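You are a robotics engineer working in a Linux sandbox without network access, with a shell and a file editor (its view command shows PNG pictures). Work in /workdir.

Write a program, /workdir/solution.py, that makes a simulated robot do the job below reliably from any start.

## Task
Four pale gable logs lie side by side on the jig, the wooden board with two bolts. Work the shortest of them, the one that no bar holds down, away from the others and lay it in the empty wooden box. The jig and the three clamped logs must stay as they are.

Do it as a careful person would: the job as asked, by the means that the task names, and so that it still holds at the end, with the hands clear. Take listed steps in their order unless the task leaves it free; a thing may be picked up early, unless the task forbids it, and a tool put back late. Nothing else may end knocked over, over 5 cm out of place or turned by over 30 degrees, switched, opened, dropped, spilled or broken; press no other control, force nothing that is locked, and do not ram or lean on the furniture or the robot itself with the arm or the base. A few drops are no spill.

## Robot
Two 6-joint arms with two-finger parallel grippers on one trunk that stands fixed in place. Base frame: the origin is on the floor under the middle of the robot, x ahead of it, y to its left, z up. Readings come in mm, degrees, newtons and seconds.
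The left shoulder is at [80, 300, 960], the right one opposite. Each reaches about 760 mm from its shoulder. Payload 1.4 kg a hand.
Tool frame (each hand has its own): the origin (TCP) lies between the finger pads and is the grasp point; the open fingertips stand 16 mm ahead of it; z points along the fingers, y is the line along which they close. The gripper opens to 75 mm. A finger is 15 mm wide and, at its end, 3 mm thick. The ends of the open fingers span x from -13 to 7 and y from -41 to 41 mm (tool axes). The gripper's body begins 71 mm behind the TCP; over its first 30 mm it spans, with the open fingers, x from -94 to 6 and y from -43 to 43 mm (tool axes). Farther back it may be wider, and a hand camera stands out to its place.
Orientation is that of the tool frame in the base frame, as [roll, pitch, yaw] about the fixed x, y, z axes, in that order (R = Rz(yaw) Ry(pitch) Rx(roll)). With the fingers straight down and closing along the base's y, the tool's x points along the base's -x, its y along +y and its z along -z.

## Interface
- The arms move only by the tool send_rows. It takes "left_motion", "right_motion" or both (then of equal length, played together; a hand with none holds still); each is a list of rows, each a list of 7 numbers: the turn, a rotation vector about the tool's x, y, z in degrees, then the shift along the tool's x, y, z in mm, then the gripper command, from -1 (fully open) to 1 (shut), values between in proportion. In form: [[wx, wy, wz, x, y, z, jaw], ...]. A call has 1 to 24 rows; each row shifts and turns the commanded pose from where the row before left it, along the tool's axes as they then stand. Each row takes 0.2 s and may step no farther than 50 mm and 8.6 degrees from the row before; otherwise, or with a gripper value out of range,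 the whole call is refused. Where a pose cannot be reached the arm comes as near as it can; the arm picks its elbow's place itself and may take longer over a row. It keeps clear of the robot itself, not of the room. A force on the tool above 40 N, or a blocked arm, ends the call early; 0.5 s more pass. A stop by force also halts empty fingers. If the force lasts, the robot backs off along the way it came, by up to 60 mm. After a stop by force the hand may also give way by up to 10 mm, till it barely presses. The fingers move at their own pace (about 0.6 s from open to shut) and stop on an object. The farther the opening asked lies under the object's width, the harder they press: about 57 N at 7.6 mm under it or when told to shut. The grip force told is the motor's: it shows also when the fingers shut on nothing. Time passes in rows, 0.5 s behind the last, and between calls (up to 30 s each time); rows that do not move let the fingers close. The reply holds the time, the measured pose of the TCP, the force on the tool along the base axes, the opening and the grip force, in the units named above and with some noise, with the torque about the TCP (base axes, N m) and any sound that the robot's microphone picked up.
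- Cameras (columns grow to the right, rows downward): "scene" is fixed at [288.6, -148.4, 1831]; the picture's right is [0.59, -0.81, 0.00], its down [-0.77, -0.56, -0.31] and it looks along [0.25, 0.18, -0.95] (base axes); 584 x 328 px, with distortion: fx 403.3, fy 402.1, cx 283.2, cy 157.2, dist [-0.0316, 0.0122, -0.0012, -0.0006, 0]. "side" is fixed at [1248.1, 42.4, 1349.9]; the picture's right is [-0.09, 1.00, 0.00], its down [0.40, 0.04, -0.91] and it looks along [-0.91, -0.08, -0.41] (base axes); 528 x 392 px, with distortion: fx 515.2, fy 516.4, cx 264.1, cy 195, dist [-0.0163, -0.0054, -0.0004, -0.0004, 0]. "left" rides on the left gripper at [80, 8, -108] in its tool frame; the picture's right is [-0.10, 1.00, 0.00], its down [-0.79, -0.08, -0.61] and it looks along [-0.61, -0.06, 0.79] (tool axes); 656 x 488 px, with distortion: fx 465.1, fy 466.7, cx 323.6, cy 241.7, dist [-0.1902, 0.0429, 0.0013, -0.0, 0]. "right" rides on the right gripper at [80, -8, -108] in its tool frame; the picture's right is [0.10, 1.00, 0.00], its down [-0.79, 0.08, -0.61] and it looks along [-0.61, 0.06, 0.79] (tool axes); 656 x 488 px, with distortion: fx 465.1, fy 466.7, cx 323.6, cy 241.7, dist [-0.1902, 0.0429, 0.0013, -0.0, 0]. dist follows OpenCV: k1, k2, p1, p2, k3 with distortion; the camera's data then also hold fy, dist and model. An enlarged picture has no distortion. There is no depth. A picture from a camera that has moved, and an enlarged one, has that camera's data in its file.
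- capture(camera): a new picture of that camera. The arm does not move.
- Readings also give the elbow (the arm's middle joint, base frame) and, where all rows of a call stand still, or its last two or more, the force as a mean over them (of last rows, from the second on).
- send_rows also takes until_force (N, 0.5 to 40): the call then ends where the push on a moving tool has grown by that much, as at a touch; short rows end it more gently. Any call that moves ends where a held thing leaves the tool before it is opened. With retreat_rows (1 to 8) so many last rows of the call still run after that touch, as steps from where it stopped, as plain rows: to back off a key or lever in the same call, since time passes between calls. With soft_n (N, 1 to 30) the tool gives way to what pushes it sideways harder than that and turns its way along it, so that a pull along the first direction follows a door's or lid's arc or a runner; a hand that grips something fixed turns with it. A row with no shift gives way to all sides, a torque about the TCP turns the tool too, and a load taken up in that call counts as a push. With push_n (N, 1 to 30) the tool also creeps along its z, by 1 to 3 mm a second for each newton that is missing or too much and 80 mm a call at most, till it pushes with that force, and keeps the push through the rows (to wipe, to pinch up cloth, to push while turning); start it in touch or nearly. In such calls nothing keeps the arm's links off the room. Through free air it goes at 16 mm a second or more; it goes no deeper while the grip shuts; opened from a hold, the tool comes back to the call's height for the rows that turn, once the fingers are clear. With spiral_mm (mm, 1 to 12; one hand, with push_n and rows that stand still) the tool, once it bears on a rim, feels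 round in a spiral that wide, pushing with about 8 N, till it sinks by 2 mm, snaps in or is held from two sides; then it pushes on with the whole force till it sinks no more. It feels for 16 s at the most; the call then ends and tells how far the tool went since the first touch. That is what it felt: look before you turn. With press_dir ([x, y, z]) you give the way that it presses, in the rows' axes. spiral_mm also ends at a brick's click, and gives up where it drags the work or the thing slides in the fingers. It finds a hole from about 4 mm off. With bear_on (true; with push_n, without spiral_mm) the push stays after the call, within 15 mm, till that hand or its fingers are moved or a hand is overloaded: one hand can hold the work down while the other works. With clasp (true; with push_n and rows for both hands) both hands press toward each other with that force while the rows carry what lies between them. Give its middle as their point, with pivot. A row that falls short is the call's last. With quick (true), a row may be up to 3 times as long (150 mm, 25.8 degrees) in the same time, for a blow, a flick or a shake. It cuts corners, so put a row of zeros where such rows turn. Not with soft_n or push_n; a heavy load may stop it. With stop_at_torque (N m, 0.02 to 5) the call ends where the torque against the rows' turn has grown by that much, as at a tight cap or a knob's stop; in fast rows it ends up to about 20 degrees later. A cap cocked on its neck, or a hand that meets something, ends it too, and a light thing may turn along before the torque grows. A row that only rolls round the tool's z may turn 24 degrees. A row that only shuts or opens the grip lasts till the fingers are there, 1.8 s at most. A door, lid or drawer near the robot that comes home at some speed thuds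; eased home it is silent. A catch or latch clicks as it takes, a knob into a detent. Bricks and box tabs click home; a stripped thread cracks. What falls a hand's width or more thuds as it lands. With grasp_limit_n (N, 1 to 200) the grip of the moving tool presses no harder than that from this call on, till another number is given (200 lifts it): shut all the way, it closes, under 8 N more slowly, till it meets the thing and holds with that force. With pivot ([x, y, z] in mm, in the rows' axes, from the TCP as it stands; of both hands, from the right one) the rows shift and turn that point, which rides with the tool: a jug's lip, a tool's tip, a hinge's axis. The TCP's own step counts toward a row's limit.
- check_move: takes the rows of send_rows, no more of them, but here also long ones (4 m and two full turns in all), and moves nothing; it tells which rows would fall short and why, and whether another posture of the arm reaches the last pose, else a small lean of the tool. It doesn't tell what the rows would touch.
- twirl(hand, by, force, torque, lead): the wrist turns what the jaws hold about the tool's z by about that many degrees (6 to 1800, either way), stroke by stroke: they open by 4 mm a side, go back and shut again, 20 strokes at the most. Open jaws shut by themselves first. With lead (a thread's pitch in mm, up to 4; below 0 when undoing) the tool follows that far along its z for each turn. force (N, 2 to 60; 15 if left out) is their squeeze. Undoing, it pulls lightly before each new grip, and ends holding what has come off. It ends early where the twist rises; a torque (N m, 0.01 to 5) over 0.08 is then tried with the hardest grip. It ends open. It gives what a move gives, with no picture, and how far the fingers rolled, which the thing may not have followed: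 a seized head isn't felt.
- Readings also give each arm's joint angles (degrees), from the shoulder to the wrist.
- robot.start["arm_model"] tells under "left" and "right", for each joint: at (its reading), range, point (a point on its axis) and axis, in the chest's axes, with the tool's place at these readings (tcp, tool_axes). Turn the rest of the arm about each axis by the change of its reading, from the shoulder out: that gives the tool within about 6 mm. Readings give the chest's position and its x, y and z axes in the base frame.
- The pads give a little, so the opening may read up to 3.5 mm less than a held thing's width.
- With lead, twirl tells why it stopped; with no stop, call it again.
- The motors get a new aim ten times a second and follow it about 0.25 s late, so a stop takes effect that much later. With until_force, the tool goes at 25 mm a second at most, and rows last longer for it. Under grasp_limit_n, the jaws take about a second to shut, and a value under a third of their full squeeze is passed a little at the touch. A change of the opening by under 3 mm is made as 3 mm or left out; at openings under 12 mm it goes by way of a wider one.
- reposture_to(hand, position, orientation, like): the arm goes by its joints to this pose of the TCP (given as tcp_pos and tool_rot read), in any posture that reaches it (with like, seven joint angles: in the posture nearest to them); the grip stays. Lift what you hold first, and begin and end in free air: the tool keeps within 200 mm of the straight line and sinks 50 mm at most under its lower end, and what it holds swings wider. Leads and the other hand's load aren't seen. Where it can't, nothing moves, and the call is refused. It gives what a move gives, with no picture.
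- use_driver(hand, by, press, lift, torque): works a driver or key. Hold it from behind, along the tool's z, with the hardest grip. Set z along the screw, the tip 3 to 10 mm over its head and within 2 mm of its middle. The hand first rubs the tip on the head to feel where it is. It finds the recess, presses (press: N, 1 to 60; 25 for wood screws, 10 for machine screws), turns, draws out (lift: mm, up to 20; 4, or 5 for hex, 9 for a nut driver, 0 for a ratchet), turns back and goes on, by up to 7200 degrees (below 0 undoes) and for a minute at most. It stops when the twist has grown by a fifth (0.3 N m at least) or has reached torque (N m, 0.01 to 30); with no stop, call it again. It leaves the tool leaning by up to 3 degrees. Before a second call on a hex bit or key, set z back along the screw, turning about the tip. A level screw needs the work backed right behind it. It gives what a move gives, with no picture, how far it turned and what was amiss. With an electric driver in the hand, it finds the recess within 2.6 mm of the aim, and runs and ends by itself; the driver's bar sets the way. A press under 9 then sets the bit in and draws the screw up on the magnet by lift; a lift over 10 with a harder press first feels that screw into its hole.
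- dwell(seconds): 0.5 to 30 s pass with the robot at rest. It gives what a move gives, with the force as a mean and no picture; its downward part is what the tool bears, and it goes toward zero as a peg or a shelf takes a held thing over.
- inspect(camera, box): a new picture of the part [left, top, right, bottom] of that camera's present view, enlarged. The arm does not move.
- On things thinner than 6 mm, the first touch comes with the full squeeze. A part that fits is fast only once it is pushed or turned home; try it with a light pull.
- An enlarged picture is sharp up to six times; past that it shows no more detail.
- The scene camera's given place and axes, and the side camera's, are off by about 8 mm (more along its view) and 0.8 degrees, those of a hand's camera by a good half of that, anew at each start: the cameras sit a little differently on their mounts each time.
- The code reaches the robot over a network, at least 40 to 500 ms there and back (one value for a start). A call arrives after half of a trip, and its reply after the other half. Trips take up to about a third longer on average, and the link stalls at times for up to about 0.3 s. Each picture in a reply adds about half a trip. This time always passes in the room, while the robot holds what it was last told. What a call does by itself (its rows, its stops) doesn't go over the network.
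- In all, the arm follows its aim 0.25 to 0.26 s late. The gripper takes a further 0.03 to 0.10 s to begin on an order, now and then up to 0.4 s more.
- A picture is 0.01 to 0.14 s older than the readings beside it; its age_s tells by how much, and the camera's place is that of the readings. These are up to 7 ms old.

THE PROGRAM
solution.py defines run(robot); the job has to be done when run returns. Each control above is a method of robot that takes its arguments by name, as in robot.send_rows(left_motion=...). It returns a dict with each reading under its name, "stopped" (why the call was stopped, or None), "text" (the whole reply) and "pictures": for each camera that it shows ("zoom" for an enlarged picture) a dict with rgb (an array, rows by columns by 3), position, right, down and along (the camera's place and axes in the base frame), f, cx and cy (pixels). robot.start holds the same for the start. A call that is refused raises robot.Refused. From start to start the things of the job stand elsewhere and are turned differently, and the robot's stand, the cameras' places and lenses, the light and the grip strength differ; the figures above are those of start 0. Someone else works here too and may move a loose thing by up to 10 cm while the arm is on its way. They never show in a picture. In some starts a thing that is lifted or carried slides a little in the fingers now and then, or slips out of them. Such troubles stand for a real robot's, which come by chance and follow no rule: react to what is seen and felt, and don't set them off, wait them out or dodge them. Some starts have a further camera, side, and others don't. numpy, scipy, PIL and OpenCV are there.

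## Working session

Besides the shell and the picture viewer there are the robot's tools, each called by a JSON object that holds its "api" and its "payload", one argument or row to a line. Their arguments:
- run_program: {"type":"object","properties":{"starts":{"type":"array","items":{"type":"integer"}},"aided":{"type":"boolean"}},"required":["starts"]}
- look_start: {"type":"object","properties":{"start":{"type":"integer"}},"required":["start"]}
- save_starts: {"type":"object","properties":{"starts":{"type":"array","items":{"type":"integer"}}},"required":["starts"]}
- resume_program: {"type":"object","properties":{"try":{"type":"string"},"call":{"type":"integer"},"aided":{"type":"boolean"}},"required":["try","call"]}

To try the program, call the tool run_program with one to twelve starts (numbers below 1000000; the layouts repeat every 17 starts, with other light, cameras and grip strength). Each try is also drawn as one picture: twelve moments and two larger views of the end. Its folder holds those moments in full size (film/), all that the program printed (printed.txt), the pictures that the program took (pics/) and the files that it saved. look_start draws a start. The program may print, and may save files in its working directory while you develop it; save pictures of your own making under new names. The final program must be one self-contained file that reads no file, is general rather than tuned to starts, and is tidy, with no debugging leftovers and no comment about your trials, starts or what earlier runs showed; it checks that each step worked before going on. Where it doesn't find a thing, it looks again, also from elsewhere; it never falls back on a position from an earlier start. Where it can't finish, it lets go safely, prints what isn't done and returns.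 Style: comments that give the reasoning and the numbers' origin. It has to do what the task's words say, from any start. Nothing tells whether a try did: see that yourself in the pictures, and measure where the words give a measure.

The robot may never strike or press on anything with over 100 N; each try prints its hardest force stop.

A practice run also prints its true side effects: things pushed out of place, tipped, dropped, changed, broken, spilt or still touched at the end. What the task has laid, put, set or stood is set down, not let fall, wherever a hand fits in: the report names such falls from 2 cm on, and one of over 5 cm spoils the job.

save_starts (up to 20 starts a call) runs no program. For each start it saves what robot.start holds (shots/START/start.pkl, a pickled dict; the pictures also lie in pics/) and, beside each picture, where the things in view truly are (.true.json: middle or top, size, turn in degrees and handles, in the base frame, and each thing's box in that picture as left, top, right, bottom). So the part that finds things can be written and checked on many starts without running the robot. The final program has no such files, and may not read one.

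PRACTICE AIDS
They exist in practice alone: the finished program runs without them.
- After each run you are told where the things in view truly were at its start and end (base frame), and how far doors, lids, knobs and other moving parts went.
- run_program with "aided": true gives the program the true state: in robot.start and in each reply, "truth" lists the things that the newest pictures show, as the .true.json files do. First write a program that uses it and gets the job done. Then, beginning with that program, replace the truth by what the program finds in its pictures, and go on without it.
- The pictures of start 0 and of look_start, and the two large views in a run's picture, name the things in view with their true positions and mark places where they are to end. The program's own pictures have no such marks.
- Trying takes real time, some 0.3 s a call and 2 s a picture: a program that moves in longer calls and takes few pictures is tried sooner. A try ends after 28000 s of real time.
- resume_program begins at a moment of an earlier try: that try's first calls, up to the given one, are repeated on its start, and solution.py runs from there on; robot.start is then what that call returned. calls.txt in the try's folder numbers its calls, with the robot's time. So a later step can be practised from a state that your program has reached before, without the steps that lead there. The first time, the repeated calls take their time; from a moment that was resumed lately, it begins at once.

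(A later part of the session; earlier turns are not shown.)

View /workdir/dev/m.png

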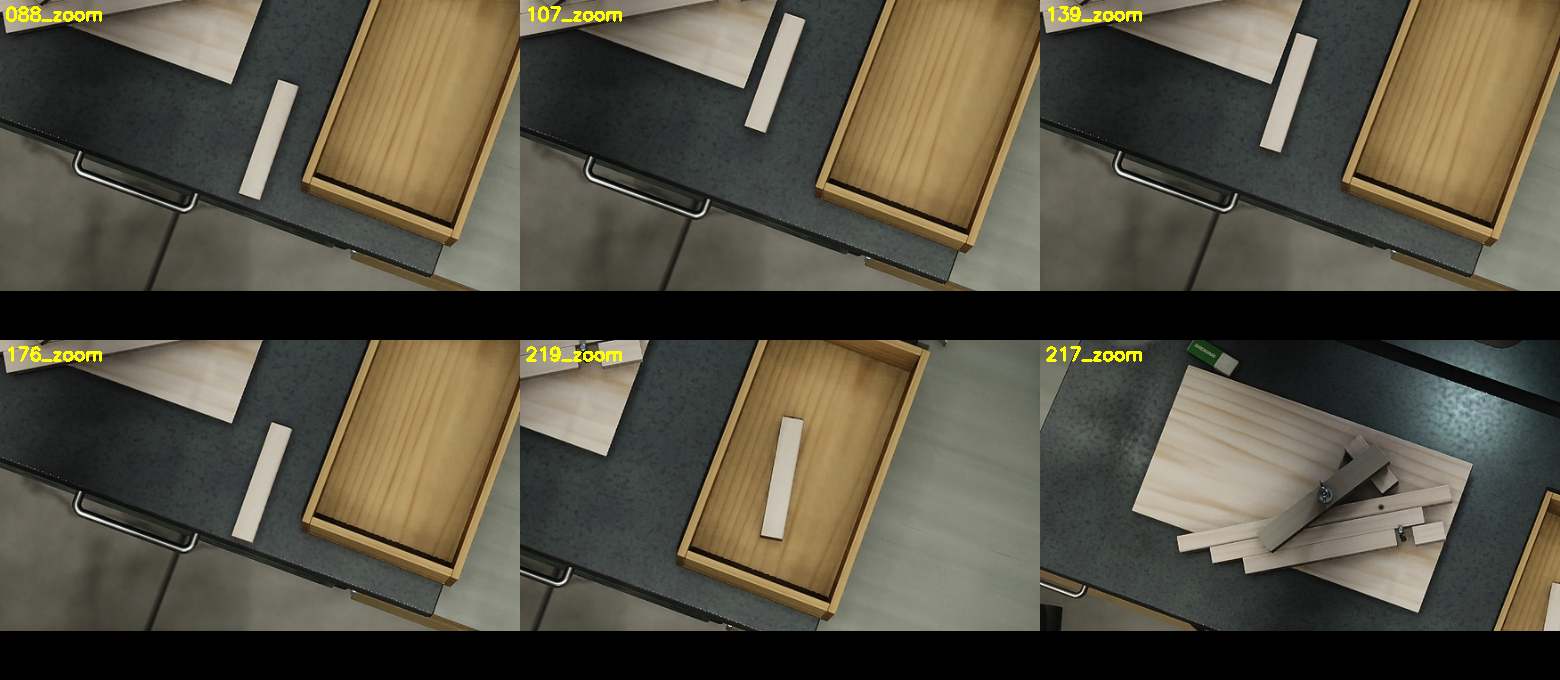

